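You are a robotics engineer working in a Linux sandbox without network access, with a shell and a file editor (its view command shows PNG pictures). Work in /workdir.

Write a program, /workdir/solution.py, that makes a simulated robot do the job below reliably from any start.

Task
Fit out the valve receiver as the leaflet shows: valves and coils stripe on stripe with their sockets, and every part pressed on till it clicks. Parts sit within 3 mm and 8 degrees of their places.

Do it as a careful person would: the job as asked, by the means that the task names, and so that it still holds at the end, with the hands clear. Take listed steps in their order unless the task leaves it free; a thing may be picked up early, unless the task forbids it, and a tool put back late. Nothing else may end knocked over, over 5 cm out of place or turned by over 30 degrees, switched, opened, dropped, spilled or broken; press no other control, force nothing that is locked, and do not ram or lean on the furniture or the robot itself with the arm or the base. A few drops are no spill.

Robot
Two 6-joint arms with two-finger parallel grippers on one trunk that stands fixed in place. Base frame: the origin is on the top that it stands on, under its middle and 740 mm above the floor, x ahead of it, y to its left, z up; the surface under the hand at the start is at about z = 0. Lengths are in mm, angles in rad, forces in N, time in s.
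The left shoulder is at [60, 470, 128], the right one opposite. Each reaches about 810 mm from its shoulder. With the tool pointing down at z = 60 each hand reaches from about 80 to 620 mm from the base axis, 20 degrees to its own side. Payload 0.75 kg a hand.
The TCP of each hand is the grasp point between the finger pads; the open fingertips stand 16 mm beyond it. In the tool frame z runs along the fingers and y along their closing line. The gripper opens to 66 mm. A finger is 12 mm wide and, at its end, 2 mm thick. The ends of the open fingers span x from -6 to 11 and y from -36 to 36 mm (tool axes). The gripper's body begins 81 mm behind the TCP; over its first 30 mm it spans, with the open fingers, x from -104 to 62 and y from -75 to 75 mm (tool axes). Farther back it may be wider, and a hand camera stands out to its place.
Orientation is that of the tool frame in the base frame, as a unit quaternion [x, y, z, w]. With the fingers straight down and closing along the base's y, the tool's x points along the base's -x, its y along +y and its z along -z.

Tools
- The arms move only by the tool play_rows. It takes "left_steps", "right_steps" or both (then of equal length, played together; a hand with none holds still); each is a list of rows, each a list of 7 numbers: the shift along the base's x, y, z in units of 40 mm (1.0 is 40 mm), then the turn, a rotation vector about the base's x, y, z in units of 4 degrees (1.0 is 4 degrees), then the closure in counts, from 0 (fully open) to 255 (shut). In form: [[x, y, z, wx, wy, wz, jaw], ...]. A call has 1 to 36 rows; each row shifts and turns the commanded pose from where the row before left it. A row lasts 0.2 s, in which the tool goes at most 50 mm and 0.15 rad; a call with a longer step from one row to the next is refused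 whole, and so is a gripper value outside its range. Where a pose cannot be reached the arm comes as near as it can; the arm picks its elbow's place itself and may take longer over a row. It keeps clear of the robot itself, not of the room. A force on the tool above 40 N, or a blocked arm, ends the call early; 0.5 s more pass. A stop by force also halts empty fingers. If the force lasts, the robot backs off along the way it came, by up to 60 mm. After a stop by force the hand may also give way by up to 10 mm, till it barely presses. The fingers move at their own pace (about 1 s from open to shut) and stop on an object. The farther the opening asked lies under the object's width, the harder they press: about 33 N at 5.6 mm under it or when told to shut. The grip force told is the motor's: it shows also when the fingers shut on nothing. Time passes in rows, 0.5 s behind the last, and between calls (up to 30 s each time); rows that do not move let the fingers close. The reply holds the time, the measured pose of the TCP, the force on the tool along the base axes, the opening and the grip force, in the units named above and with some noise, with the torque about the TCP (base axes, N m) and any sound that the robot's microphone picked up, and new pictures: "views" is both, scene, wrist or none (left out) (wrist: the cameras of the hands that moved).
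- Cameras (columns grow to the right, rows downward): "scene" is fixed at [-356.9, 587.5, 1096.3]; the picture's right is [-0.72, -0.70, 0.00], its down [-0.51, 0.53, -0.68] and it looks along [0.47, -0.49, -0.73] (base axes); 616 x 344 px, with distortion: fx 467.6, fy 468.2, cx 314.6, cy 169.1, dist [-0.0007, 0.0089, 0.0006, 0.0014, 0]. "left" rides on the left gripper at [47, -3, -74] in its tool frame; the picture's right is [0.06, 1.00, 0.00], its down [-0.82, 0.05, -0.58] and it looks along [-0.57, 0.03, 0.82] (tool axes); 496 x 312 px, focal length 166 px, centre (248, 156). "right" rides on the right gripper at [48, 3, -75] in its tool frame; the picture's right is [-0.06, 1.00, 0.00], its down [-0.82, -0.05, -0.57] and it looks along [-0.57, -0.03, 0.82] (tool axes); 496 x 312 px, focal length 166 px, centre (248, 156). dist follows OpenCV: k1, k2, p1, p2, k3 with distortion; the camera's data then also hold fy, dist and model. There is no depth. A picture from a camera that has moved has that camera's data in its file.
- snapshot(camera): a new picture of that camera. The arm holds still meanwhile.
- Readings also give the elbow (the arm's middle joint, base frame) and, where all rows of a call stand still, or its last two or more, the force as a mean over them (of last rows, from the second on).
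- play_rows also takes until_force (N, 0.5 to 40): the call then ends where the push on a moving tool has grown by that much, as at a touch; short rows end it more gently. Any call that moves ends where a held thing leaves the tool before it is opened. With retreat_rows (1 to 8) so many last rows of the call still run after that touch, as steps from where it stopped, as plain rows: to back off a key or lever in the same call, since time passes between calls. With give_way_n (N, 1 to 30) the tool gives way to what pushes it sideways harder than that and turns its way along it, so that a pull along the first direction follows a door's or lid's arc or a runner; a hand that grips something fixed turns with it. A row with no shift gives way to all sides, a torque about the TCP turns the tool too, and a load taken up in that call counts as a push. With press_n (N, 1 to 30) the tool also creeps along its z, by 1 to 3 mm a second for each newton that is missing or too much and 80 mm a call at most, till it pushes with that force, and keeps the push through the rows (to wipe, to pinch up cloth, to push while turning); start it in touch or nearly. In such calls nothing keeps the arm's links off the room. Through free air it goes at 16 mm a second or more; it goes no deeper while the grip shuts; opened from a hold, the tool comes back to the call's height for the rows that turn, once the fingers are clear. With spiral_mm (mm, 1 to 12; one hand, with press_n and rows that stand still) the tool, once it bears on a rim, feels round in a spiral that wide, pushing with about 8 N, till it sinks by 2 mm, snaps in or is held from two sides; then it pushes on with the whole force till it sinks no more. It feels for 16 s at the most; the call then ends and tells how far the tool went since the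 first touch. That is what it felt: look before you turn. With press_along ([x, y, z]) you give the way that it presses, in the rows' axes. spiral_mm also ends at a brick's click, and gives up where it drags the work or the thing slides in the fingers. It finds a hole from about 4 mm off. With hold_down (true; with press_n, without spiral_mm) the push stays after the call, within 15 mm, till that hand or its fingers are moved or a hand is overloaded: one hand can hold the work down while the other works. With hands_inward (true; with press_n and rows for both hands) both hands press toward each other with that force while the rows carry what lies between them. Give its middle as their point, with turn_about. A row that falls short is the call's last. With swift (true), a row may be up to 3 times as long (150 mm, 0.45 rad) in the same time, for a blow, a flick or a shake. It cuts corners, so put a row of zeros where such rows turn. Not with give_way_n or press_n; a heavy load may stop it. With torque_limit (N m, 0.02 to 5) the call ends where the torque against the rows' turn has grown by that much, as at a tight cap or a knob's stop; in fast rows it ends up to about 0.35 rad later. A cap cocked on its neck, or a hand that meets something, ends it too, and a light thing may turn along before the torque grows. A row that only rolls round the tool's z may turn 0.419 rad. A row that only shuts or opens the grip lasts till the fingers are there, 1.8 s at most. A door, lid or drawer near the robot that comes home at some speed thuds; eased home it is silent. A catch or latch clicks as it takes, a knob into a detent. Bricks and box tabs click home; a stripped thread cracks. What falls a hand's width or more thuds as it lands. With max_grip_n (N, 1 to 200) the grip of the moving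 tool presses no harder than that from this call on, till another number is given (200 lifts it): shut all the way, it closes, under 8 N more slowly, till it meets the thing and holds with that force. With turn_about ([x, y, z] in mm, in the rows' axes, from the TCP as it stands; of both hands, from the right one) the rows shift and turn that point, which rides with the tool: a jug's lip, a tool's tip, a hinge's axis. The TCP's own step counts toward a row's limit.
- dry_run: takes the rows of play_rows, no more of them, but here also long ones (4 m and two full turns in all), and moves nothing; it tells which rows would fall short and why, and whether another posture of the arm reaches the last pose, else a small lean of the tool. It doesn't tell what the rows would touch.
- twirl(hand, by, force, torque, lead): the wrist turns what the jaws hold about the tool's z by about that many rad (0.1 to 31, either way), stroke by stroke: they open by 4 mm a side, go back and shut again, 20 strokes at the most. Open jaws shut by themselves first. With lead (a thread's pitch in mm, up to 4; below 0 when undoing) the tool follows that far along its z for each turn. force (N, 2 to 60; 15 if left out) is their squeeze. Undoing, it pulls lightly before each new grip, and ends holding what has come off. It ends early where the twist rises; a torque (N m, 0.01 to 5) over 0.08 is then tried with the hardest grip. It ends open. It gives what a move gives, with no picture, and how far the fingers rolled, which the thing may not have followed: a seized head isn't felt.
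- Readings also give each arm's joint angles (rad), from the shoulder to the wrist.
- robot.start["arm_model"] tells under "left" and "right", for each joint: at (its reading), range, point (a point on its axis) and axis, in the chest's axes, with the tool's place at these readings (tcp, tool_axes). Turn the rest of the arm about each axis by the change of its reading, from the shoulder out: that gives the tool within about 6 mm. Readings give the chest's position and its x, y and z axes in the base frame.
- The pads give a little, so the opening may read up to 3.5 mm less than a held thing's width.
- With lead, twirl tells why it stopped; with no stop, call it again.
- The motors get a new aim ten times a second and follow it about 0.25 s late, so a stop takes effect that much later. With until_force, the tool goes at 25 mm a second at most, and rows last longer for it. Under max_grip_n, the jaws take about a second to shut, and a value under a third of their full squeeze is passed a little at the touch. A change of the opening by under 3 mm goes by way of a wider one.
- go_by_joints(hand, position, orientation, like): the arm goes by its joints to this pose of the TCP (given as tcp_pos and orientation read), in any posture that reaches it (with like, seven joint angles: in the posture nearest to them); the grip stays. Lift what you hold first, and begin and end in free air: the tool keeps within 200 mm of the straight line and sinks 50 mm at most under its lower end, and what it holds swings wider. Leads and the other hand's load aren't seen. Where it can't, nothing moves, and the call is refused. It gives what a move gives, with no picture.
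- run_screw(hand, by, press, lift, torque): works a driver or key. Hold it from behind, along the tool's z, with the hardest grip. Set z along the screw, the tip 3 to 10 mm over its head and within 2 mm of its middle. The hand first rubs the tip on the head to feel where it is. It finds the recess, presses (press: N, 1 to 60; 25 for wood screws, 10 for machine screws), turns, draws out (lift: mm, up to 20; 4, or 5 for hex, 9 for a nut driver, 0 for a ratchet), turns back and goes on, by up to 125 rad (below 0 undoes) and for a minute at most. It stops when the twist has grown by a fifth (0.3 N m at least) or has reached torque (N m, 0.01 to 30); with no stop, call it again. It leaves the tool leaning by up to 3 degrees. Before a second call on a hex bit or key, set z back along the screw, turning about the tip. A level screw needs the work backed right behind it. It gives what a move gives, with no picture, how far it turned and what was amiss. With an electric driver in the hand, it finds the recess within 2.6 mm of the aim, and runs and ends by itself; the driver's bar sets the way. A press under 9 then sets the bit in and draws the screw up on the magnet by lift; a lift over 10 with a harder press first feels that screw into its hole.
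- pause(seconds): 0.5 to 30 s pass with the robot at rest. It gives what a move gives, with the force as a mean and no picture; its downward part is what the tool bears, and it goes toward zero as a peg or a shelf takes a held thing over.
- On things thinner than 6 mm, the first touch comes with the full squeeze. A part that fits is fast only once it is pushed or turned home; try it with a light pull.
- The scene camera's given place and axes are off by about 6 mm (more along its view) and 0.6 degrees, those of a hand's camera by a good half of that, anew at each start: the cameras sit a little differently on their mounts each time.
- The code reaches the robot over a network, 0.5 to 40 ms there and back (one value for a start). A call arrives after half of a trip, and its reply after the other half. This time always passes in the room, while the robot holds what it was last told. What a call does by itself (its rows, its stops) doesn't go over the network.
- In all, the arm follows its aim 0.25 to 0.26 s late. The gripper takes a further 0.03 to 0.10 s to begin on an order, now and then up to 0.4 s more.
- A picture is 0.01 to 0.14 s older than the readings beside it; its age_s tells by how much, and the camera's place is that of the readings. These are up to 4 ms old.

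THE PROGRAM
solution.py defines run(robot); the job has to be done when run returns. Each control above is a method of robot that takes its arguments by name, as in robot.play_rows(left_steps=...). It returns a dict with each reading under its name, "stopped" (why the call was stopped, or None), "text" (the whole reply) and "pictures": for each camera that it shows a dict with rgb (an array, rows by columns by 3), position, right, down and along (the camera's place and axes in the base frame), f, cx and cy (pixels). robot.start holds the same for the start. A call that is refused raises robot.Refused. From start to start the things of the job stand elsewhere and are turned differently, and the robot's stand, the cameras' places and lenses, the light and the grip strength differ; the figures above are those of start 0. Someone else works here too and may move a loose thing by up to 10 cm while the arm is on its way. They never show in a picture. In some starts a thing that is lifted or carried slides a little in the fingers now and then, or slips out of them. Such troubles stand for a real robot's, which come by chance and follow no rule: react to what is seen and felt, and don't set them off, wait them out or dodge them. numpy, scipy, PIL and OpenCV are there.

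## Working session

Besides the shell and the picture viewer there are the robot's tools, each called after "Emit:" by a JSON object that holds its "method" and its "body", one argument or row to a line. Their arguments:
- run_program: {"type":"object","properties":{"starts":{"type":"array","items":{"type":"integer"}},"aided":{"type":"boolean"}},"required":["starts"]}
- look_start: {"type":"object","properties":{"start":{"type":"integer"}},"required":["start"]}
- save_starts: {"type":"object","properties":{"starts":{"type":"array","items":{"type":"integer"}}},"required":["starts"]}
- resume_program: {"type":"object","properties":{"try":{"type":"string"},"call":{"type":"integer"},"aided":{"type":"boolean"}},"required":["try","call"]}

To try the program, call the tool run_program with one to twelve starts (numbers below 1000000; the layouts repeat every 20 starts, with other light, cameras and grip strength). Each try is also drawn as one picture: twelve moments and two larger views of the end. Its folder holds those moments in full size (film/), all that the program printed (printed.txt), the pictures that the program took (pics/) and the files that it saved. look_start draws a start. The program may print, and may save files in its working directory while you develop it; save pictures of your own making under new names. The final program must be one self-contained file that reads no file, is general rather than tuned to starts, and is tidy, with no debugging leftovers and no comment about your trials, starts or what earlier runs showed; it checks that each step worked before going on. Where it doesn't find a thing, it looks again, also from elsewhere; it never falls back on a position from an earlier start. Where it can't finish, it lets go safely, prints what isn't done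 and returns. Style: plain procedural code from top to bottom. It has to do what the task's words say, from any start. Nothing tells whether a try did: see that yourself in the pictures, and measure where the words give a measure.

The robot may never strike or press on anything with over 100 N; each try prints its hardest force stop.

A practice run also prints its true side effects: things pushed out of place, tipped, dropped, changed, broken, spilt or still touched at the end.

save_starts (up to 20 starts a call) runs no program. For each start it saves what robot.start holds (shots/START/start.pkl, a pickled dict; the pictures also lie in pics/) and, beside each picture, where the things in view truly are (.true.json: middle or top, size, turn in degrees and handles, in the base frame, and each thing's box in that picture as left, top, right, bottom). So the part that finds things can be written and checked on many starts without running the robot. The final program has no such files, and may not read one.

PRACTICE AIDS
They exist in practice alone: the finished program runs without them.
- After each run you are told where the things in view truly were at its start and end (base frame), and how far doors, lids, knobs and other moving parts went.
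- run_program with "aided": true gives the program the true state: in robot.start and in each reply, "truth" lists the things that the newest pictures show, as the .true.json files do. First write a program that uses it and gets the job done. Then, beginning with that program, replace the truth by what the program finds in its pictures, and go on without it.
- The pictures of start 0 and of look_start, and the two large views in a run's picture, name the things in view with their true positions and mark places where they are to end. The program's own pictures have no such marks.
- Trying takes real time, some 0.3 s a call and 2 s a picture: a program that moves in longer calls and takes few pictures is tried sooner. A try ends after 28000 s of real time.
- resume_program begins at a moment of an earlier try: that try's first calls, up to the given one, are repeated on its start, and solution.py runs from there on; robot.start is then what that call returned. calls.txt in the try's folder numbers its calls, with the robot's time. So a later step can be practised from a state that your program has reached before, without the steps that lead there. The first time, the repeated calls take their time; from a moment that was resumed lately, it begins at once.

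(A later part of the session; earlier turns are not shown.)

```bash
cd /workdir; sed -n 590,1150p solution.py
```

```text
FINGER_RIM = np.array([[[0.4, 0, 15.5], [7.2, 0.1, 15.7]], [[8.9, 3.2, 13.9], [15.3, 15.5, -16.4]],
                       [[24.8, 10.5, -44], [26, 23.4, -44.1]], [[-22, 5.9, -43.4], [-2.1, 0.3, 12.7]],
                       [[10.3, 6.1, -41.9], [8.7, 5.8, -34.9]], [[17.8, 7.4, -51.3], [10.8, 6.8, -43.8]],
                       [[3.5, 7.4, -56.3], [14.9, 7.6, -56.1]]])


def project(camera, points):
    p = (np.asarray(points) - camera[:3, 3]) @ camera[:3, :3]
    return p[..., :2] / np.maximum(p[..., 2:], 1e-3) * FOCAL + CENTRE


def rays_of(camera, pixels):
    return unit(np.concatenate([(pixels - CENTRE) / FOCAL, np.ones(pixels.shape[:-1] + (1,))], -1) @ camera[:3, :3].T)


def log_colour(rgb):
    return np.log(np.asarray(rgb, np.float32) + 20)


def sample(image, pixels):
    flat = np.clip(pixels, -9, 9999).astype(np.float32).reshape(-1, 2)
    if not len(flat):
        return np.zeros(pixels.shape[:-1] + image.shape[2:], image.dtype)
    grid = np.vstack([flat, np.zeros((-len(flat) % 256, 2), np.float32)]).reshape(-1, 256, 2)
    values = cv2.remap(image, grid, None, cv2.INTER_LINEAR, borderMode=cv2.BORDER_REPLICATE)
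    return values.reshape((-1,) + image.shape[2:])[:len(flat)].reshape(pixels.shape[:-1] + image.shape[2:])


def finger_mask(camera_mount, width, margin=2):
    """1 where the picture shows a finger, and along the picture's border."""
    mask = np.zeros((HEIGHT, WIDTH), np.uint8)
    corners = np.array([[(x, y + width / 2, z) for x in (x0, x1) for y in (y0, y1)] for z, x0, x1, y0, y1 in FINGER])
    corners[0, :, 0] += [2, 2, -1, -1]
    corners[1:3, :, 0] += [2, 2, -1, -1]
    for sign in (-1, 1):
        for pair in zip(corners, corners[1:]):
            pixels = np.clip(project(camera_mount, np.vstack(pair) * [1, sign, 1]), -3000, 3000)
            cv2.fillConvexPoly(mask, cv2.convexHull(np.rint(pixels).astype(np.int32)), 1)
    mask = cv2.dilate(mask, np.ones((2 * margin + 1,) * 2))
    mask[:2] = mask[-2:] = mask[:, :2] = mask[:, -2:] = 1
    return mask.astype(np.float32)


def model_edges(own, others, camera, mask, spacing=3.0):
    """The visible edge points of own, their outward normals in the picture, and what lies inside and outside."""
    origin = camera[:3, 3]
    pieces = [outline(s, origin, spacing / FOCAL) for s in own]
    points, tangents = np.vstack([p[0] for p in pieces]), np.vstack([p[1] for p in pieces])
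    owner = np.concatenate([np.full(len(p[0]), i) for i, p in enumerate(pieces)])
    pixels = project(camera, points)
    keep = ((points - origin) @ camera[:3, 2] > 15) & (sample(mask, pixels) < 0.1)
    points, tangents, owner, pixels = points[keep], tangents[keep], owner[keep], pixels[keep]
    normals = unit(project(camera, points + 0.1 * tangents) - pixels)[:, ::-1] * [-1, 1]
    rays = rays_of(camera, np.vstack([pixels, pixels - 0.8 * normals, pixels + 0.8 * normals]))
    depth, index, colour, glassy = (a.reshape((3, len(points)) + a.shape[1:]) for a in cast(own + others, origin, rays))
    clear, shiny = np.array([(s.side is GLASS, s.side is MIRROR) for s in own])[owner].T
    flip, i = np.where(clear, glassy[2], index[2] == owner), np.arange(len(points))
    inner, outer = (1 + flip, i), (2 - flip, i)
    foreign = (index[outer] < 0) | (index[outer] >= len(own))
    stark = np.linalg.norm(log_colour(colour[1]) - log_colour(colour[2]), axis=1) > 0.1
    keep = np.where(clear, glassy[inner] & ~glassy[outer] & (index[1] == index[2]) & foreign,
                    (index[inner] == owner) & (foreign | stark | shiny & (index[1] != index[2])))
    keep &= depth[0] > np.linalg.norm(points - origin, axis=1) - 1
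    edges = dict(points=points, normals=np.where(flip[:, None], -normals, normals), inner=colour[inner],
                 outer=colour[outer], foreign=foreign, clear=clear, shiny=shiny)
    return Record(**{name: values[keep] for name, values in edges.items()})


def find_edges(image, pixels, edges, reach):
    """Offset along each normal to the edge that is most like the expected one, a weight for it, and how well such an
    edge would show there. What lies behind the model is taken from the picture."""
    offsets = np.arange(-reach - 2.5, reach + 2.51, 0.5)
    profile = sample(image, pixels[:, None] + offsets[None, :, None] * edges.normals[:, None])
    logs, behind, offsets = log_colour(profile), profile[:, 8:], offsets[4:-4]
    contrast, change = logs[:, 6:-2] - logs[:, 2:-6], profile[:, 5:-3] - profile[:, 3:-5]
    steps = (np.where(edges.foreign[:, None, None], logs[:, 8:], log_colour(edges.outer)[:, None])
             - log_colour(np.where(edges.clear[:, None, None], tinted(behind), edges.inner[:, None])))
    steps = np.where(edges.shiny[:, None, None], 0.45 * unit(contrast), steps)
    size, wanted = np.linalg.norm(steps, axis=2), unit(steps)
    along, slope = (contrast * wanted).sum(2), (change * wanted).sum(2)
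    fit = along - 0.5 * np.sqrt(np.maximum((contrast ** 2).sum(2) - along ** 2, 0))
    match = np.minimum(fit / (0.5 * np.maximum(size, 0.25)), 1.2)
    peak = (slope[:, 1:-1] >= slope[:, :-2]) & (slope[:, 1:-1] > slope[:, 2:])
    score = peak * match[:, 1:-1] * np.exp(-(offsets[1:-1] / reach) ** 2)
    i, k = np.arange(len(pixels)), score.argmax(1) + 1
    a, b, c = slope[i, k - 1], slope[i, k], slope[i, k + 1]
    found = offsets[k] + 0.5 * np.clip(0.5 * (a - c) / np.minimum(a - 2 * b + c, -1e-6), -1, 1)
    weight = np.clip(2 * match[i, k] - 0.4, 0, 1) * (score.max(1) > 0)
    return found, weight, np.maximum(np.clip(size[:, len(offsets) // 2] / 0.35, 0, 1) ** 2, weight)


def edge_motion(camera, points, normals, pivot):
    """How far each edge point moves along its normal when it is nudged about the pivot."""
    p = (points - camera[:3, 3]) @ camera[:3, :3]
    slope = np.c_[normals, -(normals * p[:, :2]).sum(1) / p[:, 2]] * FOCAL / p[:, 2:] @ camera[:3, :3].T
    return np.c_[np.cross(points - pivot, slope), slope]


def robust_step(motion, found, weight, reach, stiffness, strain):
    """The step that best explains the edge offsets, against a spring that is already strained."""
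    step = np.zeros(motion.shape[1])
    for _ in range(4):
        trust = weight / (1 + ((found - motion @ step) / (0.3 * reach)) ** 2) ** 2
        information = motion.T @ (motion * trust[:, None])
        step = np.linalg.solve(information + stiffness, motion.T @ (trust * found) - stiffness @ strain)
    return step, trust, information


def coarse_turn(image, pixels, edges, reach):
    """The turn of the camera, up to reach degrees, that lays the most model edges on edges of the picture."""
    soft = cv2.GaussianBlur(log_colour(image), (0, 0), 1.2)
    gradient = np.dstack([cv2.Sobel(soft, -1, 1, 0), cv2.Sobel(soft, -1, 0, 1)]) / 8
    some = slice(None, None, len(pixels) // 300 + 1)
    steps, normals = (log_colour(edges.outer) - log_colour(edges.inner))[some], edges.normals[some]
    wanted = (np.c_[steps * normals[:, :1], steps * normals[:, 1:]] / (0.2 * (steps ** 2).sum(1) + 0.004)[:, None])
    rays = rays_of(np.eye(4), pixels[some])
    pans = np.radians(np.arange(-reach, reach + 0.01, 0.7))
    best = (-1, None)
    for roll in np.radians(np.arange(-reach, reach + 0.01, 1.5)):
        turns = np.array([turn((a, b, roll)) for a in pans for b in pans])
        spots = np.rint(project(np.eye(4), np.einsum("rij,nj->rni", turns, rays))).astype(int)
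        seen = gradient[np.clip(spots[..., 1], 0, HEIGHT - 1), np.clip(spots[..., 0], 0, WIDTH - 1)]
        scores = np.clip(np.einsum("rnk,nk->rn", seen, wanted.astype(np.float32)), -0.3, 1).mean(1)
        best = max(best, (scores.max(), turns[scores.argmax()].T), key=lambda pair: pair[0])
    return best[1]


# ---------------------------------------------------------------- calibration

# how far a hand's errors seem to change if the board slides on the table
BOARD_SLIDE = np.diag(np.r_[np.zeros(8), 0.015, 7, 7, np.zeros(7)] ** 2)


def new_hand(side):
    picture = robot.start["pictures"][side]
    camera = pose(turn(turn_vector(np.c_[picture["right"], picture["down"], picture["along"]])), picture["position"])
    spread = np.r_[np.radians([1.0, 1.0, 1.0, 3.0, 2.0, 4.0]), np.radians([0.8, 0.8, 1.0]), [16, 16, 4],
                   np.radians([0.4, 0.4, 0.4]), [4, 3, 4]]
    hand = Record(side=side, mount=inverse(tool_pose(robot.start, side)) @ camera, errors=np.zeros(18),
                  covariance=np.diag(spread ** 2), slack=np.zeros(6), idle=0.0, jaw=0.0, held=None, grip=np.eye(4))
    calibrate_mount(hand, picture["rgb"])
    return hand


def learn(hand, sensitivity, innovation, noise):
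    """One Kalman update of the hand's errors."""
    gain = hand.covariance @ sensitivity.T @ np.linalg.inv(sensitivity @ hand.covariance @ sensitivity.T + noise)
    hand.errors = hand.errors + gain @ innovation
    hand.covariance = (np.eye(18) - gain @ sensitivity) @ hand.covariance


def calibrate_mount(hand, rgb):
    """Finds how the camera sits on the hand from the outline of the open fingers."""
    image = rgb.astype(np.float32)
    along = FINGER_RIM[:, 1] - FINGER_RIM[:, 0]
    points = (FINGER_RIM[:, :1] + np.linspace(0, 1, 12)[:, None] * along[:, None]).reshape(-1, 3)
    points, along = points + [0, FULL_OPENING / 2, 0], np.repeat(along, 12, 0)
    points, along = np.vstack([points, points * [1, -1, 1]]), np.vstack([along, along * [-1, 1, -1]])
    stiffness, fits = np.diag([1e4] * 3 + [0.05] * 3), []
    for start in [(0, 0, 0)] + [tuple(7 * sign * axis) for axis in np.eye(3) for sign in (-1, 1)]:
        camera = shift(*start) @ hand.mount
        for reach in (20, 14, 9, 6, 4, 2):
            pixels = project(camera, points)
            normals = unit(project(camera, points + 0.01 * along) - pixels)[:, ::-1] * [1, -1]
            edges = Record(normals=normals, inner=0 * normals[:, :1] + BLACK, outer=0 * normals[:, :1] + (85, 85, 85),
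                           **dict.fromkeys(("foreign", "clear", "shiny"), np.zeros(len(points), bool)))
            found, weight, _ = find_edges(image, pixels, edges, reach)
            weight = weight * ((pixels > 2) & (pixels < [WIDTH - 3, HEIGHT - 3])).all(1)
            step, trust, information = robust_step(-edge_motion(camera, points, normals, camera[:3, 3]), found,
                                                   weight, reach, stiffness, difference(camera, hand.mount))
            camera = nudged(camera, step)
        fits.append((trust.mean(), camera, information))
    quality, camera, information = max(fits, key=lambda fit: fit[0])
    if quality > 0.35:
        noise = 3 * np.linalg.inv(information + stiffness) + np.diag([0.002] * 3 + [0.3] * 3) ** 2
        learn(hand, np.eye(18)[12:], difference(camera, mount(hand)), noise)


def fit_camera(view, camera, doubt, others, mask):
    """Lays the receiver's edges on the view's from this pose of its camera on. Returns how well they lie there, the
    pose, and what the fit tells about it."""
    stiffness, reaches = np.linalg.inv(2 * doubt), (3, 2, 1.5)
    edges = model_edges(world.receiver, others, camera, mask)
    if len(edges.points) < 100:
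        return 0.0, camera, stiffness
    blur = np.degrees(np.sqrt(np.diag(doubt)[:3].max() + np.diag(doubt)[3:].max() / 200 ** 2))
    if blur > 0.5:
        camera = camera @ pose(coarse_turn(view.image, project(camera, edges.points), edges, min(11, 1 + 2.5 * blur)))
        reaches = (6, 5, 4, 3, 2, 1.5)
    for reach in reaches:
        if reach in (6, 4):
            edges = model_edges(world.receiver, others, camera, mask)
        found, weight, _ = find_edges(view.image, project(camera, edges.points), edges, reach)
        step, trust, information = robust_step(-edge_motion(camera, edges.points, edges.normals, camera[:3, 3]),
                                               found, weight, reach, stiffness, difference(camera, view.camera))
        camera = nudged(camera, step)
    return trust.sum() / max(len(trust), 160), camera, information + stiffness


def locate_camera(hand, rgb):
    """The view of this picture, with the camera's pose fitted to the receiver; the hand learns from the fit."""
    q = read_joints(hand)
    expected = tool_at(hand, q) @ mount(hand)
    sensitivity = np.stack([difference(tool_at(hand, q, e) @ mount(hand, e), expected) / 1e-4
                            for e in hand.errors + 1e-4 * np.eye(18)], 1)
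    scatter = np.diag([0.002] * 3 + [0.6] * 3) ** 2
    doubt = sensitivity @ hand.covariance @ sensitivity.T + scatter
    view = Record(image=rgb.astype(np.float32), camera=expected, hand=hand, joints=q, mount=mount(hand),
                  mask=finger_mask(mount(hand), opening(hand)))
    mask = view.mask.copy()
    if hand.held:
        pixels = project(mount(hand), apply(hand.grip, hand.held.kind.points))
        hull = cv2.convexHull(np.rint(np.clip(pixels, -3000, 3000)).astype(np.int32))
        cv2.fillConvexPoly(mask, hull, 1)
        cv2.polylines(mask, [hull], True, 1, 9)
    shifts = np.vstack([[0, 0, 0], rz(np.radians(np.arange(0, 360, 60))) @ [25, 0, 0]])[:7 if doubt[3, 3] > 100 else 1]
    view.quality, camera, information = max((fit_camera(view, start, doubt, part_solids() + TABLE, mask)
                                             for start in pose(position=shifts) @ expected), key=lambda fit: fit[0])
    if view.quality < 0.25 and doubt[3, 3] < 10:
        fit = fit_camera(view, expected, doubt + sensitivity @ BOARD_SLIDE @ sensitivity.T, part_solids() + TABLE, mask)
        if fit[0] > 0.42:
            view.quality, camera, information = fit
            for each in world.hands.values():
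                each.covariance = each.covariance + BOARD_SLIDE
    if view.quality > 0.25:
        view.camera = camera
        learn(hand, sensitivity, difference(camera, expected), scatter + 4 * np.linalg.inv(information))
        view.mount = mount(hand)
    return view


def look(hand):
    picture = take_reply(robot.snapshot(camera=hand.side))["pictures"][hand.side]
    view = locate_camera(hand, picture["rgb"])
    set_against(view)
    return view


# ---------------------------------------------------------------- colours

PIXELS = np.stack(np.meshgrid(np.arange(0.5, WIDTH, 2), np.arange(0.5, HEIGHT, 2)), -1)
PALETTE = np.array([BLACK, (66, 68, 68), MIRROR, (140, 36, 32), (28, 85, 42), (140, 108, 25), (30, 44, 100),
                    (75, 36, 28), (75, 36, 12)], np.float32)
VIVID = np.std(log_colour(PALETTE), 1)
PITCH = 4.0


def unlikeness(image, expected, darkest, brightest, palest, tolerance):
    """How far each pixel is from the expected colour, which may be shaded, lit or paled within these limits."""
    wanted = log_colour(expected * np.clip(image.sum(-1) / expected.sum(-1), darkest, brightest)[..., None])
    logs = log_colour(image)
    tone, wanted_tone = logs - logs.mean(-1, keepdims=True), wanted - wanted.mean(-1, keepdims=True)
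    strength = np.clip((tone * wanted_tone).sum(-1) / ((wanted_tone ** 2).sum(-1) + 1e-6), palest, 2 - palest)
    off_tone = ((tone - strength[..., None] * wanted_tone) ** 2).sum(-1)
< truncated lines 255-292 >
..., 2)
    rays = unit(np.c_[places, np.full(len(places), -3000)])
    depth, index, colours, _ = cast(solids, 3000 * UP, rays)
    points, colours = 3000 * UP + rays[index >= 0] * depth[index >= 0, None], colours[index >= 0]
    if rotation[2, 2] > 0.9:
        core = (np.arange(20, kind.length - 10, 5) - kind.length / 2)[:, None] * rotation[:, 2]
        points = np.vstack([points, core])
        colours = np.vstack([colours] + [cast(solids, p + [0, 200, 0], -np.eye(3)[1:2])[2] for p in core])
    shades = np.linalg.norm(log_colour(colours)[:, None] - log_colour(PALETTE), axis=2).argmin(1)
    weights = (0.3 + VIVID[shades]) / np.sqrt(np.bincount(shades)[shades])
    gaps = np.linalg.norm(places[:, None] - points[:, :2], axis=2)
    ring = np.abs(gaps.min(1) - 5 - 1.3 * step) < step / 2
    nearest = gaps[ring].argmin(1)
    return (np.vstack([points, np.c_[places[ring], points[nearest, 2]]]),
            np.r_[weights / weights.sum(), np.full(len(nearest), -0.9 / len(nearest))], np.r_[shades, shades[nearest]])


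def colour_merit(kind, m, views):
    """How much the colours in the views speak for a part of this kind at m."""
    points, weights, shades = probes(kind, m[:3, :3])
    total, seen = np.zeros(len(points)), 0.4
    for view in views:
        pixels, worth = sight(view, points + apply(m, UP * kind.length / 2))
        total += worth * likeness(sample(view.balanced, pixels), sample(view.strange, pixels), shades)
        seen = seen + worth
    return weights @ np.where(weights > 0, total / seen, np.maximum(total / seen, 0))


def pin_sign(m, view):
    """How clearly the view shows a crystal's two pins below m."""
    across = np.arange(-1.5, 1.6, 0.5)[:, None] + [-3, 0, 3]
    points = np.array([[[[(x + dx, 0, z) for z in (2, 4, 6)] for dx in row] for row in across] for x in (-6.2, 6.2)])
    pixels, worth = sight(view, apply(m, points.reshape(-1, 3)).reshape(points.shape))
    left, middle, right = np.moveaxis(log_colour(sample(view.image, pixels)).mean(-1), 2, 0)
    ridges = np.maximum(np.minimum(middle - left, middle - right), np.minimum(left - middle, right - middle))
    return worth.min() * np.clip(6 * ridges.mean(2).min(0).max(), 0, 1)


def mouth_sign(m, view):
    """How much the foot of a can at m looks open: dull grey, where a closed end would mirror the ground."""
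    points = apply(m, rz(np.arange(0, 6.2, 0.4)) @ [10, 0, 0])
    pixels, worth = sight(view, points)
    rays = unit(points - view.camera[:3, 3])
    facing = rays @ m[:3, 2]
    mirrored = cast(world.receiver + TABLE, m[:3, 3], rays - 2 * facing[:, None] * m[:3, 2])[2]
    colours = sample(view.balanced, pixels)
    signs = unlikeness(colours, mirrored, 0.6, 1.1, 0.5, 0.04) - unlikeness(colours, PALETTE[1], 0.6, 1.25, 1, 0.04)
    return np.mean(worth * (facing > 0.35) * signs.clip(-1, 1))


# ---------------------------------------------------------------- fitting parts to pictures

def frame_of(view, in_hand):
    return view.camera @ inverse(view.mount) if in_hand else np.eye(4)


def fit_solids(solids, start, views, others, stiffness, reaches, in_hand=False):
    """Lays the solids' edges on those of the views. Returns their pose and the share of edges found in each view."""
    m = start
    for reach in reaches:
        motions, matches = [], []
        for view in views:
            frame = frame_of(view, in_hand)
            edges = model_edges(placed(frame @ m, solids), others, view.camera, view.mask, 2.0)
            matches.append(find_edges(view.image, project(view.camera, edges.points), edges, reach))
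            motions.append(edge_motion(inverse(frame) @ view.camera, apply(inverse(frame), edges.points),
                                       edges.normals, m[:3, 3]))
        found, weight, _ = np.hstack(matches)
        step = robust_step(np.vstack(motions), found, weight, reach, stiffness, difference(m, start))[0]
        m = nudged(m, step)
    return m, np.array([weight @ np.exp(-(found - motion @ step) ** 2) / (showing.sum() + 10)
                        for motion, (found, weight, showing) in zip(motions, matches)])


def fit_part(part, start, views, others, springs, reaches, in_hand=False):
    """Fits the part from the pose start on. springs: how stiffly it is held there, in turn and in place."""
    kind, middle = part.kind, shift(0, 0, part.kind.length / 2)
    stiffness = np.diag(np.array(springs, float))
    stiffness[:3, :3] += 1e6 * (kind.turn_step < 90) * np.outer(start[:3, 2], start[:3, 2])
    solids = placed(inverse(middle) @ pose(rz(part.stripe)), kind.solids)
    m, shares = fit_solids(solids, start @ middle, views, others, stiffness, reaches, in_hand)
    return m @ inverse(middle), shares


def stripe_seen(part):
    return part.evidence.max() > 0.4


def stripe_signs(part, m, view, others):
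    """For each degree round the base of the part at m, how much the view speaks for or against a stripe there."""
    out, origin = rz(np.radians(np.arange(360))) @ [0, -1, 0], view.camera[:3, 3]
    points = apply(m, out * part.kind.stripe + np.array([18.5, 21, 23.5, 26])[:, None, None] * UP)
    rays, pixels = unit(points - origin), project(view.camera, points)
    facing = -((rays @ m[:3, :3]) * out).sum(2)
    solids = others + placed(m, [s for s in part.kind.solids if s.pose[2, 3] > 30])
    before = np.linalg.norm(points - origin, axis=2) - cast(solids, origin, rays.reshape(-1, 3))[0].reshape(4, -1)
    seen = (facing > 0.05) & (sample(view.mask, pixels) < 0.5) & (before < 3) & (rays @ view.camera[:3, 2] > 0)
    across = unit(pixels[3] - pixels[0])[:, ::-1] * [1, -1]
    width = np.abs(((np.roll(pixels[1], 6, 0) - np.roll(pixels[1], -6, 0)) * across).sum(1))
    gaps = np.array([-1, -0.25, 0, 0.25, 1])[:, None, None, None] * across * (0.5 * width + 1.6)[:, None]
    white = np.log(15 + (sample(view.image, pixels + gaps).min(3) * seen).sum(1) / np.maximum(seen.sum(0), 1))
    ridge, square = white[1:4].mean(0) - white[[0, 4]].max(0) - 0.2, facing[1] / np.clip(facing.max(), 0.25, 0.8)
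    worth = np.minimum(width / 1.6, 1) ** 2 * np.clip(seen.sum(0) - 1, 0, 2) / 2
    return worth * np.where(ridge > 0, 1.5 * ridge * np.clip(4 * square - 1, 0, 1),
                            2 * ridge.clip(-0.2) * np.clip(4 * square - 2.4, 0, 1))


def look_for_stripe(part, m, view, others):
    """Gathers what the view tells of the white stripe, and places the stripe where it is seen or may be hidden."""
    angles = np.radians(np.arange(360))
    part.evidence = part.evidence + stripe_signs(part, m, view, others)
    if stripe_seen(part):
        weights = np.maximum(part.evidence - 0.3 * part.evidence.max(), 0)
        weights *= np.abs(wrap(angles - angles[part.evidence.argmax()])) < 0.3
        part.stripe = np.angle(weights @ np.exp(1j * angles))
    else:
        part.stripe = angles[::15][(np.exp(4 * np.cos(angles[::15, None] - angles)) @ part.evidence).argmax()]


def square_to_stripe(part):
    """Spins the frame of an upright part so that its stripe lies at one of the headings from which it is gripped."""
    degrees = round((np.degrees(part.stripe) + 7.5) % 15 - 7.5) * int(not lies(part.pose))
    part.pose, part.stripe = part.pose @ pose(rz(np.radians(degrees))), part.stripe - np.radians(degrees)
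    part.evidence = np.roll(part.evidence, -degrees)


def surroundings(part):
    return world.receiver + TABLE + [s for other in resting_parts([part])
                                     for s in placed(other.pose, other.kind.solids)]


def middle_of(part):
    return apply(part.pose, UP * part.kind.length / 2)


def lies(m):
    return np.abs(m[..., 2, 2]) < 0.6


def judge(part, start, views, reaches, level=False):
    """Fits the resting part to the views from start on; if level, it keeps its height and tilt. Returns its pose, and
    how well edges and colours agree."""
    springs = (1e6, 1e6, 60, 0.03, 0.03, 50) if level else (100, 100, 60, 0.03, 0.03, 0.15)
    m, shares = fit_part(part, start, views, surroundings(part), springs, reaches)
    return m, shares.sum() / (len(shares) + 0.2) + 0.2 * colour_merit(part.kind, m, views)


def levelled(kind, m):
    """The pose near m in which the part would stand, or a crystal lie, squarely on what is under it; or None."""
    upright = np.abs(m[2, :3]).argmax()
    axis, middle = m[:3, upright], apply(m, UP * kind.length / 2)
    under = 500 - cast(world.receiver + TABLE, np.r_[middle[:2], 500], -UP[None])[0][0]
    sunk = bool(kind.stripe) and min(abs(under - RING_TOP), abs(under - SOCKET_TOP)) < 0.3
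    height = under + (kind.widest / 2, kind.lying, kind.length / 2 - sunk * (RING_TOP - RING_FOOT))[upright]
    if abs(axis[2]) < 0.95 or abs(middle[2] - height) > 8 or lies(m) and kind.turn_step < 90:
        return None
    rotation = turn(np.cross(axis, UP) * np.sign(axis[2])) @ m[:3, :3]
    return pose(rotation, (*middle[:2], height)) @ shift(0, 0, -kind.length / 2)


def rolled(kind, m):
    """The other poses in which a crystal may lie about m: flat, on its edge, or leaning on a step."""
    roll = np.arctan2(m[2, 0], m[2, 1])
    rolls = [a for a in np.radians([0, -33, 33, 90]) if abs(np.sin(a - roll)) > 0.25]
    poses = [m @ pose(rz(a - roll)) for a in rolls if kind.turn_step == 90 and lies(m)]
    return [raised(other, (height_at(world.heights, points) - points[:, 2]).max())
            for other in poses for points in [apply(other, kind.points)]]


def best_fit(part, views, fits):
    """The best of these fits and of those with the part rolled, or a level one near it unless that is clearly worse."""
    best = max(fits, key=lambda fit: fit[1])
    fits = [judge(part, start, views, (6, 4, 3, 2, 1.5)) for start in rolled(part.kind, best[0])]
    m, promise = max([best] + fits, key=lambda fit: fit[1] + 0.03 * (fit is best))
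    starts = [start for start in (levelled(part.kind, m), levelled(part.kind, part.pose)) if start is not None]
    level = [judge(part, start, views, (6, 4, 3, 2, 1.5), True) for start in starts]
    return max(level + [(m, promise)], key=lambda fit: fit[1] + 0.07 * (fit[0] is not m))


def wider_fit(part, views, fit):
    """The fit, or a clearly better one with the part cocked to a side, as on a rim, or a crystal turned or rolled."""
    middle = shift(0, 0, (part.kind.length + part.kind.pins) / 2)
    turns = [turn(fit[0][:3, :3] @ rz(a) @ [0.33, 0, 0]) for a in np.radians(HEADINGS[::4])]
    starts = [raised(pose(rotation @ fit[0][:3, :3], (fit[0] @ middle)[:3, 3]), 5) for rotation in turns]
    if part.kind.turn_step == 90:
        starts += [nudged(fit[0] @ middle, np.r_[0, 0, a, 0, 0, 0]) for a in np.radians(HEADINGS[2::2])]
    starts = [start @ inverse(middle) for start in starts] + rolled(part.kind, fit[0])
    fits = [judge(part, start, views, (8, 6, 4, 3, 2, 1.5)) for start in starts]
    return max([fit] + fits, key=lambda other: other[1] + 0.08 * (other is fit))


def end_for_end(kind):
    return pose(ry(np.pi), UP * (kind.length + kind.pins))


def tell_ends(part, views, all_views):
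    """Weighs what the views tell of which end of a lying part is which, and turns it round if they speak for that."""
    kind, options = part.kind, []
    if not lies(part.pose):
        part.ends = 1.0
        return
    for start in (part.pose, part.pose @ end_for_end(kind)):
        m, promise = judge(part, start, views, (4, 3, 2, 1.5))
        sign = mouth_sign if kind.pins == 0 else pin_sign if kind.turn_step == 90 else lambda *_: 0
        options.append((promise + 0.2 * sum(sign(m, view) for view in all_views), m, promise))
    margin = part.ends + options[0][0] - options[1][0]
    _, part.pose, part.promise = options[int(margin < 0)]
    part.ends, part.evidence = abs(margin), part.evidence * (margin >= 0)


def see_part(part, view):
    """Refines the pose of a resting part by one more view. Tells whether the view shows it there."""
    m, promise = best_fit(part, [view], [judge(part, part.pose, [view], reaches)
                                         for reaches in ((4, 3, 2, 1.5), (10, 7, 5, 3, 2, 1.5))])
    if 0.15 < promise < (0.62 if part.kind.turn_step == 90 else 0.4):
        m, promise = wider_fit(part, [view], (m, promise))
    if promise < 0.36:
        return False
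    moved = np.linalg.norm(apply(m, UP * part.kind.length / 2) - middle_of(part))
    part.ends *= m[:3, 2] @ part.pose[:3, 2] > 0.9
    part.pose, part.views = m, [view] if moved > 4 else part.views[-2:] + [view]
    part.pose, part.promise = best_fit(part, part.views, [judge(part, m, part.views, (2, 1.5))])
    if part.ends < 0.4:
        tell_ends(part, [view], [view])
    if part.kind.stripe:
        part.evidence *= moved < (5 if lies(m) else 12)
        look_for_stripe(part, part.pose, view, surroundings(part))
        square_to_stripe(part)
    return True


def swing_shows(hand, view):
    """Whether the view tells how far the held part has swung: not on a crystal's face, nor on a part seen end on."""
    kind = hand.held.kind
    sight_line = unit(apply(hand.grip, UP * kind.length / 2) - view.mount[:3, 3])
    return kind.turn_step < 90 and (abs(sight_line @ hand.grip[:3, 2]) < 0.945 or kind.length < kind.widest)


def fit_grip(hand, start, view):
    """The held part's pose in the tool's frame, fitted from start on, and the share of its edges that the view shows.
    What the view tells little of is held more stiffly."""
    give = 0.02 if hand.held.kind.turn_step < 90 else 6
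    springs = (2000, 30 if swing_shows(hand, view) else 6e4, 600, give, 0.3, give)
    m, shares = fit_part(hand.held, start, [view], surroundings(hand.held), springs, (8, 6, 4, 3, 2, 1.5), True)
    return m, shares[0]


def see_grip(hand, view):
    """Finds how the part lies in the fingers, where it may have swung, slid or stayed askew; the farther it would have
    turned, the clearer that must show. Tells whether the view shows it."""
    part, fits = hand.held, []
    across = unit(np.cross(hand.grip[:3, 2], [0, 1, 0]))
    for swing, slip, skew in ((0, 0, 0), (0, 7, 0), (0, -7, 0), (0.25, 0, 0), (-0.25, 0, 0), (0, 0, 0.25),
                              (0, 0, -0.25), (0, 14, 0), (0, -14, 0), (0.5, 0, 0), (-0.5, 0, 0)):
        start = shift(*PAD) @ pose(ry(swing) @ turn(skew * across)) @ shift(*-PAD) @ hand.grip @ shift(0, 0, -slip)
        if not swing or swing_shows(hand, view):
            fits.append(fit_grip(hand, start, view))
        if fits[0][1] > 0.58:
            break
    else:
        if part.kind.turn_step == 90:
            starts = [hand.grip @ end_for_end(part.kind)] + [shift(0, 0, out) @ hand.grip for out in (3, 6)]
            fits += [fit_grip(hand, start, view) for start in starts]
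    turned = [min(np.linalg.norm(m[:3, 2] - fits[0][0][:3, 2]), 0.5) for m, _ in fits]
    doubts = np.r_[0, 0.45 * np.array(turned[1:]) + (0.05 if part.kind.turn_step < 90 else 0.12)]
    m, share = fits[np.argmax([share for _, share in fits] - doubts)]
    if share > 0.28:
        hand.grip = m
    if part.kind.stripe:
        part.evidence *= 0.3
```

```bash
cd /workdir; cat src/50_travel.py src/55_survey.py src/57_finding.py
```

```text
# ---------------------------------------------------------------- moving clear of things

CELL, MAP_CORNER, MAP_SIZE = 2.0, np.array([-160.0, -720.0]), (480, 720)
MARGINS = (3, 6, 10, 16, 24, 34)
TIP_NEED = np.where(finger_points(0)[:, 2] > 4, 0.8, 3.0)


def cells_of(points):
    return np.clip(((points[..., :2] - MAP_CORNER) / CELL + 0.5).astype(np.int32), 0, np.array(MAP_SIZE) - 1)


def with_solids(heights, solids):
    """The height map with these solids on it; all that lies under a solid counts as taken."""
    heights = heights.copy()
    for s in solids:
        points, patch = skin(s, 1000), np.zeros(MAP_SIZE, np.uint8)
        cv2.fillConvexPoly(patch, cv2.convexHull(np.ascontiguousarray(cells_of(points)[:, ::-1])), 1)
        np.maximum(heights, points[:, 2].max(), out=heights, where=patch > 0)
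    return heights


def resting_parts(without=()):
    return [part for part in world.parts if not part.hand and not any(part is other for other in without)]


def part_solids():
    return [s for part in resting_parts() for s in placed(part.pose, part.kind.hull)]


def terrain(without=(), more=()):
    """The height map with the parts on it, as it is and widened by each of the margins."""
    solids = [s for part in resting_parts(without)
              for s in placed(part.pose, part.kind.hull + part.kind.berth * part.seated)]
    layers = [with_solids(world.heights, solids + list(more))]
    for growth in np.diff(np.round(np.r_[0, MARGINS] / CELL - 0.1)).astype(int):
        layers.append(cv2.dilate(layers[-1], cv2.getStructuringElement(cv2.MORPH_ELLIPSE, (2 * growth + 1,) * 2)))
    return np.dstack(layers)


def height_at(ground, points):
    cells = cells_of(points)
    return ground[cells[..., 0], cells[..., 1]]


def margins_kept(ground, points, need):
    """How many of the margins each set of points keeps, with need (mm) to spare above the ground; -1 if it touches."""
    return ((points[..., 2] - need)[..., None] >= height_at(ground, points)).all(-2).sum(-1) - 1


def forearm_points(hand, q):
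    along = (rz(q[..., 0]) @ ry(q[..., 1] + q[..., 2]))[..., None, :, 2]
    return apply(tool_at(hand, q), [[0, 0, -HAND_LENGTH]]) - np.linspace(0, FOREARM, 13)[:, None] * along


def hand_room(ground, poses, width):
    """0 where the hand does not fit, 1 where it only just does, up to 5 where it has plenty of room."""
    return np.clip(np.minimum(margins_kept(ground, apply(poses, finger_points(width)), TIP_NEED) + 1,
                              margins_kept(ground, apply(poses, BODY_POINTS), 7) - 1), 0, 5)


def other_hand(hand):
    return world.hands["left" if hand.side == "right" else "right"]


def free_to_travel(hand, ground, q, margin=5):
    """Whether hand, forearm and load are clear of the ground and of the other arm at each of these readings."""
    points = [BODY_POINTS, finger_points(FULL_OPENING)]
    points += [apply(hand.grip, hand.held.kind.points)] if hand.held else []
    points, forearm = apply(tool_at(hand, q), np.vstack(points)), forearm_points(hand, q)
    free = (margins_kept(ground, points, 22) >= margin) & (margins_kept(ground, forearm, 50) > margin)
    free &= leeway(q) > -0.08
    other = other_hand(hand)
    joints = read_joints(other)
    balls = np.vstack([forearm_points(other, joints), apply(tool_at(other, joints), [[0, 0, -40], [-30, 0, -115]])])
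    own = np.concatenate([points[..., ::4, :], forearm], -2)
    return free & (np.linalg.norm(own[..., None, :] - balls, axis=-1).min((-1, -2)) > 115)


def ladder(hand, q):
    """Readings that lead up from q: straight up as far as the arm reaches, and then by its shoulder or its elbow."""
    rungs = [q]
    for _ in range(12):
        above = joints_for(hand, raised(tool_at(hand, rungs[-1]), 22))
        straight = leeway(above) > 0 and above[2] > (0.82 if len(rungs) > 2 else 0.62)
        smooth = np.abs(above - rungs[-1]).max() < 0.3
        if not (straight and smooth):
            above = rungs[-1] + [0, -0.05, 0.03 * (len(rungs) > 5), 0, 0, 0]
        if leeway(above) < min(leeway(rungs[-1]), 0):
            above = rungs[-1] + [0, 0, -0.07, 0, 0.07 * (rungs[-1][4] < JOINT_HIGH[4] - 0.07), 0]
        rungs.append(above)
    return np.array(rungs)


def route(hand, ground, start, goal, margin):
    """A path of joint readings from start to goal that goes up, across and down, no higher than needed; or None."""
    up, down = ladder(hand, start), ladder(hand, goal)
    starts, ends = (np.nonzero(free_to_travel(hand, ground, rungs, margin))[0] for rungs in (up, down))
    pairs = [(i, j) for i in starts[::2] for j in ends[::2]]
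    for i, j in sorted(pairs, key=lambda pair: (sum(pair), max(pair))):
        across = joint_path(hand, up[i], down[j])
        if free_to_travel(hand, ground, np.linspace(up[i], down[j], 2 * len(across) + 1), margin).all():
            return list(up[1:i + 1]) + across + list(down[:j][::-1])
    note("no route", margin, len(starts), len(ends), list(up[0]), list(goal))
    return None


def parking_pose(hand):
    side = np.sign(SHOULDERS[hand.side][1])
    return pose(leaning(-10 * side, 0), SHOULDERS[hand.side] + [230, -40 * side, 130])


def detour(hand, ground, start, goal):
    """A path of joint readings from start to goal by way of the parking pose; or None."""
    parked = joints_for(hand, parking_pose(hand))
    there, onward = route(hand, ground, start, parked, 3), route(hand, ground, parked, goal, 3)
    return there and onward and there + onward


def short_cut(hand, ground, m):
    """A straight path to a pose near by, if the hand has about as much room on the way as at its ends; or None."""
    path = line_path(hand, tool(hand), m, 15.0) if np.linalg.norm(m[:3, 3] - tool(hand)[:3, 3]) < 140 else None
    if path is None or hand.held:
        return None
    room = hand_room(ground, tool_at(hand, np.array([read_joints(hand)] + path)), FULL_OPENING * (1 - hand.jaw / 255))
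    return path if room.min() >= np.clip(min(room[0], room[-1]), 3, 4) else None


def travel(hand, ground, m):
    """Takes the tool to m. Tells whether it got there."""
    goal = joints_for(hand, m)
    for _ in range(2 * (leeway(goal) > -1e-6)):
        start = read_joints(hand)
        path = (short_cut(hand, ground, m) or route(hand, ground, start, goal, 5) or route(hand, ground, start, goal, 3)
                or detour(hand, ground, start, goal))
        if path is None or not drive(hand, path):
            return False
        if np.linalg.norm(tool(hand)[:3, 3] - m[:3, 3]) < 24:
            return True
        note("short", tool(hand), m)
    return False


def rise(hand, ground):
    """Lifts the hand until it is well clear of everything."""
    rungs = ladder(hand, read_joints(hand))
    free = free_to_travel(hand, ground, rungs)
    return drive(hand, list(rungs[1:max(free.argmax(), 2) + 1 if free.any() else 7]))


def slide(hand, m, step=25.0):
    """Takes the tool to m along a straight line. Tells whether it got there."""
    path = line_path(hand, tool(hand), m, step)
    return path is not None and drive(hand, path)


def park(hand, ground):
    rest = parking_pose(hand)
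    return np.linalg.norm(tool(hand)[:3, 3] - rest[:3, 3]) < 40 or travel(hand, ground, rest)


# ---------------------------------------------------------------- choosing where to look from

def view_worth(ground, cameras, mask, points, facing=UP):
    """How well each camera sees each point on a surface with this facing, from 0 to 1, and from which direction."""
    local = apply(inverse(cameras), points)
    depth = np.maximum(local[..., 2], 1)
    column, row = np.moveaxis(local[..., :2] / depth[..., None] * FOCAL + CENTRE, -1, 0)
    free = 1 - mask[row.clip(0, HEIGHT - 1).astype(int), column.clip(0, WIDTH - 1).astype(int)]
    back = cameras[:, None, :3, 3] - points
    for height in (20, 45, 80):
        on_the_way = points + back * (height / np.maximum(back[..., 2:], 1))
        free = free * (on_the_way[..., 2] > height_at(ground[..., 0], on_the_way))
    sharp = np.minimum(230 / np.sqrt(depth * np.linalg.norm(back, axis=2)), 1.15) ** 2
    square = np.clip(((unit(back) * facing).sum(-1) - 0.35) / 0.35, 0, 1)
    return np.float32(free * sharp * square), np.float32(unit(back))


def choose_views(hands, ground, points, count, taken=(), facing=UP):
    """Hands and tool poses that together show the points best, beyond what the views already taken show."""
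    options = []
    middle, spread = points.mean(0), np.ptp(points, axis=0) / 2 + 140
    for hand in hands:
        random = np.random.default_rng(len(taken))
        places = np.c_[middle[:2] + spread[:2] * random.uniform(-1, 1, (3000, 2)), random.uniform(150, 250, 3000)]
        poses = pose(leaning(random.uniform(-180, 180, 3000), random.uniform(-28, 22, 3000)), places)
        q = joints_for(hand, poses)
        usable = np.nonzero((leeway(q) > 0.08) & (np.abs(q[:, 3]) < 1) & (np.abs(q[:, 5]) < 2.4))[0][:900]
        usable = usable[free_to_travel(hand, ground, q[usable])][:450]
        mask = finger_mask(mount(hand), FULL_OPENING, 10)
        mask[:12] = mask[:, :12] = mask[:, -12:] = 1
        options += [(hand, m, worth, directions) for m, worth, directions
                    in zip(poses[usable], *view_worth(ground, poses[usable] @ mount(hand), mask, points, facing))]
    if not options:
        return []
    worth, directions = np.array([o[2] for o in options]), np.array([o[3] for o in options])
    fresh, covered, chosen = np.ones_like(worth), np.zeros(len(points)), []
    known = [[result[0] for result in view_worth(ground, view.camera[None], view.mask, points, facing)]
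             for view in taken]
    while len(chosen) < count:
        if known:
            seen, seen_from = known.pop()
        else:
            chosen.append(((1 - np.exp(-worth * fresh)) @ np.exp(-covered)).argmax())
            seen, seen_from = worth[chosen[-1]] * fresh[chosen[-1]], directions[chosen[-1]]
        covered += seen
        fresh *= 1 - np.minimum(seen, 0.9) * np.exp(((directions * seen_from).sum(2) - 1) / 0.07)
    return [options[i][:2] for i in chosen]


def look_over(ground, points, count, taken, facing=UP):
    """Takes this many more pictures of the points."""
    stations, views = choose_views(world.hands.values(), ground, points, count, taken, facing), []
    for hand in world.hands.values():
        left = [m for owner, m in stations if owner is hand]
        if left:
            park(other_hand(hand), ground)
        while left:
            joints = joints_for(hand, np.array(left))
            m = left.pop(np.abs((joints - read_joints(hand)) * [3, 3, 2, 1, 1, 1]).max(1).argmin())
            hand.jaw = 0.0
            if travel(hand, ground, m):
                views.append(look(hand))
        park(hand, ground)
    return views


def table_points(ground, low, high, step):
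    """Points where the middle of a part may be, between these corners."""
    places = np.stack(np.meshgrid(*[np.arange(a, b, step) for a, b in zip(low, high)]), -1).reshape(-1, 2)
    heights = height_at(ground[..., 0], places)
    return np.c_[places, heights + 15][heights < SOCKET_TOP + 1]


# ---------------------------------------------------------------- finding the parts

LEVELS = np.array([4.0, 10, 16, 22, 29, 39, 52, 66, 80, 93, 108])
WORK_AREA, UNKNOWN_HEIGHT = np.array([300, 410]), 120.0


def fused(views, images, points):
    """For each point the weighted mean of what the views' images hold where they show it, and the sum of weights."""
    total, weights = 0, 0
    for view, image in zip(views, images):
        pixels, worth = sight(view, points)
        total, weights = total + sample(image, pixels) * worth[..., None], weights + worth
    return total / (weights[..., None] + 0.4), weights


def floor_between(low, high):
    """A grid of points on the table, the board and the deck, with the board's edge smoothed to a ramp."""
    places = np.dstack(np.meshgrid(*[np.arange(a, b, PITCH) for a, b in zip(low, high)], indexing="ij"))
    heights = height_at(with_solids(np.zeros(MAP_SIZE, np.float32), world.receiver[:2]), places)
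    ramped = cv2.GaussianBlur(np.minimum(heights, BOARD_TOP), (0, 0), 2.5)
    return np.dstack([places, np.where(heights > BOARD_TOP, heights, ramped)])


def clutter_depth(views, floor):
    """How deep each point of the floor lies within a wide stretch that is unseen or covered by something unknown."""
    strange, weights = fused(views, [view.strange[..., None] for view in views], floor + 8 * UP)
    covered = (strange[..., 0] * (weights + 0.4) >= 2.2 * weights) | (weights < 0.05)
    disc = cv2.getStructuringElement(cv2.MORPH_ELLIPSE, (17, 17))
    return cv2.distanceTransform(cv2.morphologyEx(np.uint8(covered), cv2.MORPH_OPEN, disc), cv2.DIST_L2, 3) * PITCH


def colour_volume(views, floor):
    """For each shade of the palette, each level and each point of the floor, how much the views speak for it."""
    kernels = [np.ones((3, 3) if vivid > 0.2 else (1, 1)) for vivid in VIVID]
    images = (np.dstack([cv2.dilate(likeness(view.balanced, view.strange, shade), kernel)
                         for shade, kernel in enumerate(kernels)]) for view in views)
    volume = fused(views, images, floor + LEVELS[:, None, None, None] * UP)[0]
    return np.pad(np.moveaxis(volume, -1, 0), [(0, 0), (0, 0), (20, 20), (20, 20)])


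def attitudes(kind):
    """The ways in which a part may rest: its turn, and the height of its middle."""
    spins = rz(np.radians(HEADINGS))
    upright = [(spin, kind.length / 2) for spin in spins[:12 if kind.turn_step == 90 else 1]]
    on_edge = [(spin @ ry(np.pi / 2), kind.widest / 2) for spin in spins if kind.turn_step == 90]
    return upright + [(spin @ rx(np.pi / 2), kind.lying) for spin in spins] + on_edge


def merit_maps(kind, volume):
    """For each attitude and each point of the floor, how much the colours speak for a part of this kind."""
    maps = np.zeros((len(attitudes(kind)), *np.subtract(volume.shape[2:], 40)), np.float32)
    for merit, (rotation, height) in zip(maps, attitudes(kind)):
        merit -= 0.4 * (kind.length < 50 and height > 12) + 0.2 * (abs(rotation[2, 0]) > 0.5)
        for point, weight, shade in zip(*probes(kind, rotation)):
            i, j = np.rint(point[:2] / PITCH).astype(int) + 20
            layer = volume[shade, np.abs(LEVELS - height - point[2]).argmin(), i:i + len(merit), j:j + merit.shape[1]]
            merit += weight * (layer if weight > 0 else np.maximum(layer, 0))
    return maps


def best_views(views, point, count):
    worth = [sight(view, point + [[0, 0, 22], [15, 0, 22], [-15, 0, 22], [0, 15, 22], [0, -15, 22]])[1].mean()
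             for view in views]
    return [views[i] for i in np.argsort(worth)[::-1][:count] if worth[i] > 0.3 * max(worth)]


def next_guess(kind, merits, floor):
    """A part in the best pose of the merit maps, which is taken out of them."""
    ways = attitudes(kind)
    way, i, j = np.unravel_index(merits.argmax(), merits.shape)
    rotation, height = ways[way]
    part = new_part(kind, pose(rotation, floor[i, j] + UP * height) @ shift(0, 0, -kind.length / 2))
    near = np.linalg.norm(floor - floor[i, j], axis=2) < 0.25 * kind.length + 6
    for merit, (other, _) in zip(merits, ways):
        merit[near] -= 9 if min(other[:, 2] @ rotation[:, 2], other[2] @ rotation[2]) > 0.4 else 0.12
    return part


def likely_guesses(kind):
    """Parts of this kind in the places that are made for it."""
    places = [(*place, height) for name, place, height in STEPS if name == kind.name]
    places += [(*ring, RING_FOOT) for ring in RINGS if kind.stripe]
    return [new_part(kind, world.board @ pose(rz(-np.pi / 2), place)) for place in places]


def try_guess(part, views):
    part.views = best_views(views, middle_of(part), 5)
    if part.views:
        part.pose, part.promise = judge(part, part.pose, part.views, (6, 4, 3, 2, 1.5))
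    if part.promise > 0.35:
        part.pose, part.promise = best_fit(part, part.views, [(part.pose, part.promise)])


def overlapping(part, others):
    """Whether the part would be within one of the others; a can may stand over a seated valve."""
    others = [other for other in others if not (part.kind.pins == 0 and other.seated and other.kind.stripe)]
    axis = apply(part.pose, np.linspace(0.25, 0.85, 4)[:, None] * part.kind.length * UP)
    return distance([s for other in others for s in placed(other.pose, other.kind.hull)], axis).min() < 3


def pick_out(wanted, views, floor):
    """The likeliest part for each of the wanted kinds, the large ones first; they keep off the parts already known."""
    volume, crowded, found = colour_volume(views, floor), clutter_depth(views, floor) > 8, []
    for narrowest, widest in ((31, 99), (25, 31), (0, 25)):
        missing = [name for name in wanted if narrowest < KINDS[name].widest + 9 * (KINDS[name].length > 50) <= widest]
        known, guesses = [part for part in world.parts + found if not part.hand], []
        taken = with_solids(cv2.dilate(world.heights, np.ones((7, 7))),
                            [s for part in known for s in placed(raised(part.pose, 30), part.kind.hull)])
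        for name in dict.fromkeys(missing):
            merits = merit_maps(KINDS[name], volume)
            merits[:, crowded | (height_at(taken, floor) > floor[..., 2] + 22)] = -9
            guesses += [next_guess(KINDS[name], merits, floor) for _ in range(10 + 6 * missing.count(name))]
            guesses += [part for part in likely_guesses(KINDS[name]) if not overlapping(part, known)]
        for part in guesses:
            try_guess(part, views)
        for name in dict.fromkeys(missing):
            best = sorted((part for part in guesses if part.kind.name == name), key=lambda guess: -guess.promise)
            for part in best[:3] if best[missing.count(name) - 1].promise < 0.66 else ():
                if part.promise > 0.15:
                    part.pose, part.promise = wider_fit(part, part.views, (part.pose, part.promise))
        for part in sorted(guesses, key=lambda guess: -guess.promise):
            if part.kind.name in missing and part.views and not overlapping(part, known):
                missing.remove(part.kind.name)
                known.append(part)
                found.append(part)
                tell_ends(part, part.views, views)
    return found


def wary_terrain():
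    """The terrain for travel while parts may stand anywhere."""
    ground = terrain()
    ground[..., 1:] = np.maximum(ground[..., 1:], UNKNOWN_HEIGHT)
    return ground


def survey(low, high, count, taken=()):
    """This many more views of the table between these corners."""
    ground = wary_terrain()
    points = table_points(ground, low, high, np.sqrt(np.prod(high - low) / 450))
    points[::5, 2] += 60
    return look_over(ground, points, count, list(taken))


def look_closer(parts, taken):
    """More views of these parts, and into the ends of those that are cans."""
    ends = np.array([apply(part.pose, UP * height) for part in parts for height in (0, part.kind.length)])
    facing = [sign * part.pose[:3, 2] if part.kind.pins == 0 and lies(part.pose) else UP
              for part in parts for sign in (-1, 1)]
    return look_over(wary_terrain(), ends + 3 * np.array(facing), min(len(parts) + 1, 6), taken, np.array(facing))


def take_in(views, low, high):
    """Adds the missing parts that the views show between these corners, looking again where they leave a doubt."""
    floor = floor_between(low, high)
    for enough in (0.62, 0.56, 0.5, 0.42):
        found = pick_out(world.missing, views, floor)
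        note("picked", [(p.kind.name, middle_of(p), p.promise, p.ends) for p in found])
        for part in found:
            if part.promise > enough and part.ends > enough - 0.47:
                world.parts.append(part)
                world.missing.remove(part.kind.name)
                for view in part.views if part.kind.stripe else ():
                    look_for_stripe(part, part.pose, view, surroundings(part))
        doubtful = [part for part in found if part.promise > 0.35 and not any(part is known for known in world.parts)]
        if not world.missing or enough < 0.45:
            return
        views = views + (look_closer(doubtful, views) if doubtful else [])
        if sum(part.promise > 0.5 for part in doubtful) < len(world.missing):
            views = views + survey(low, high, 2, views)


def work_area():
    return world.board[:2, 3] - WORK_AREA, world.board[:2, 3] + WORK_AREA


def search_everywhere():
    take_in(survey(*work_area(), 16), *work_area())


def find_lost():
    """Looks for each part that was not where it should be: first near there, then everywhere."""
    for part in [part for part in world.parts if part.lost]:
        world.parts = [other for other in world.parts if other is not part]
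        others, place, known = world.missing, middle_of(part), len(world.parts)
        note("LOST", part.kind.name, place)
        world.missing = [part.kind.name]
        take_in(survey(place[:2] - 140, place[:2] + 140, 5), place[:2] - 150, place[:2] + 150)
        if world.missing:
            search_everywhere()
        for found in world.parts[known:]:
            if np.linalg.norm(middle_of(found) - place) < 10:
                found.trusted, found.failures = True, part.failures
        world.missing += others
```

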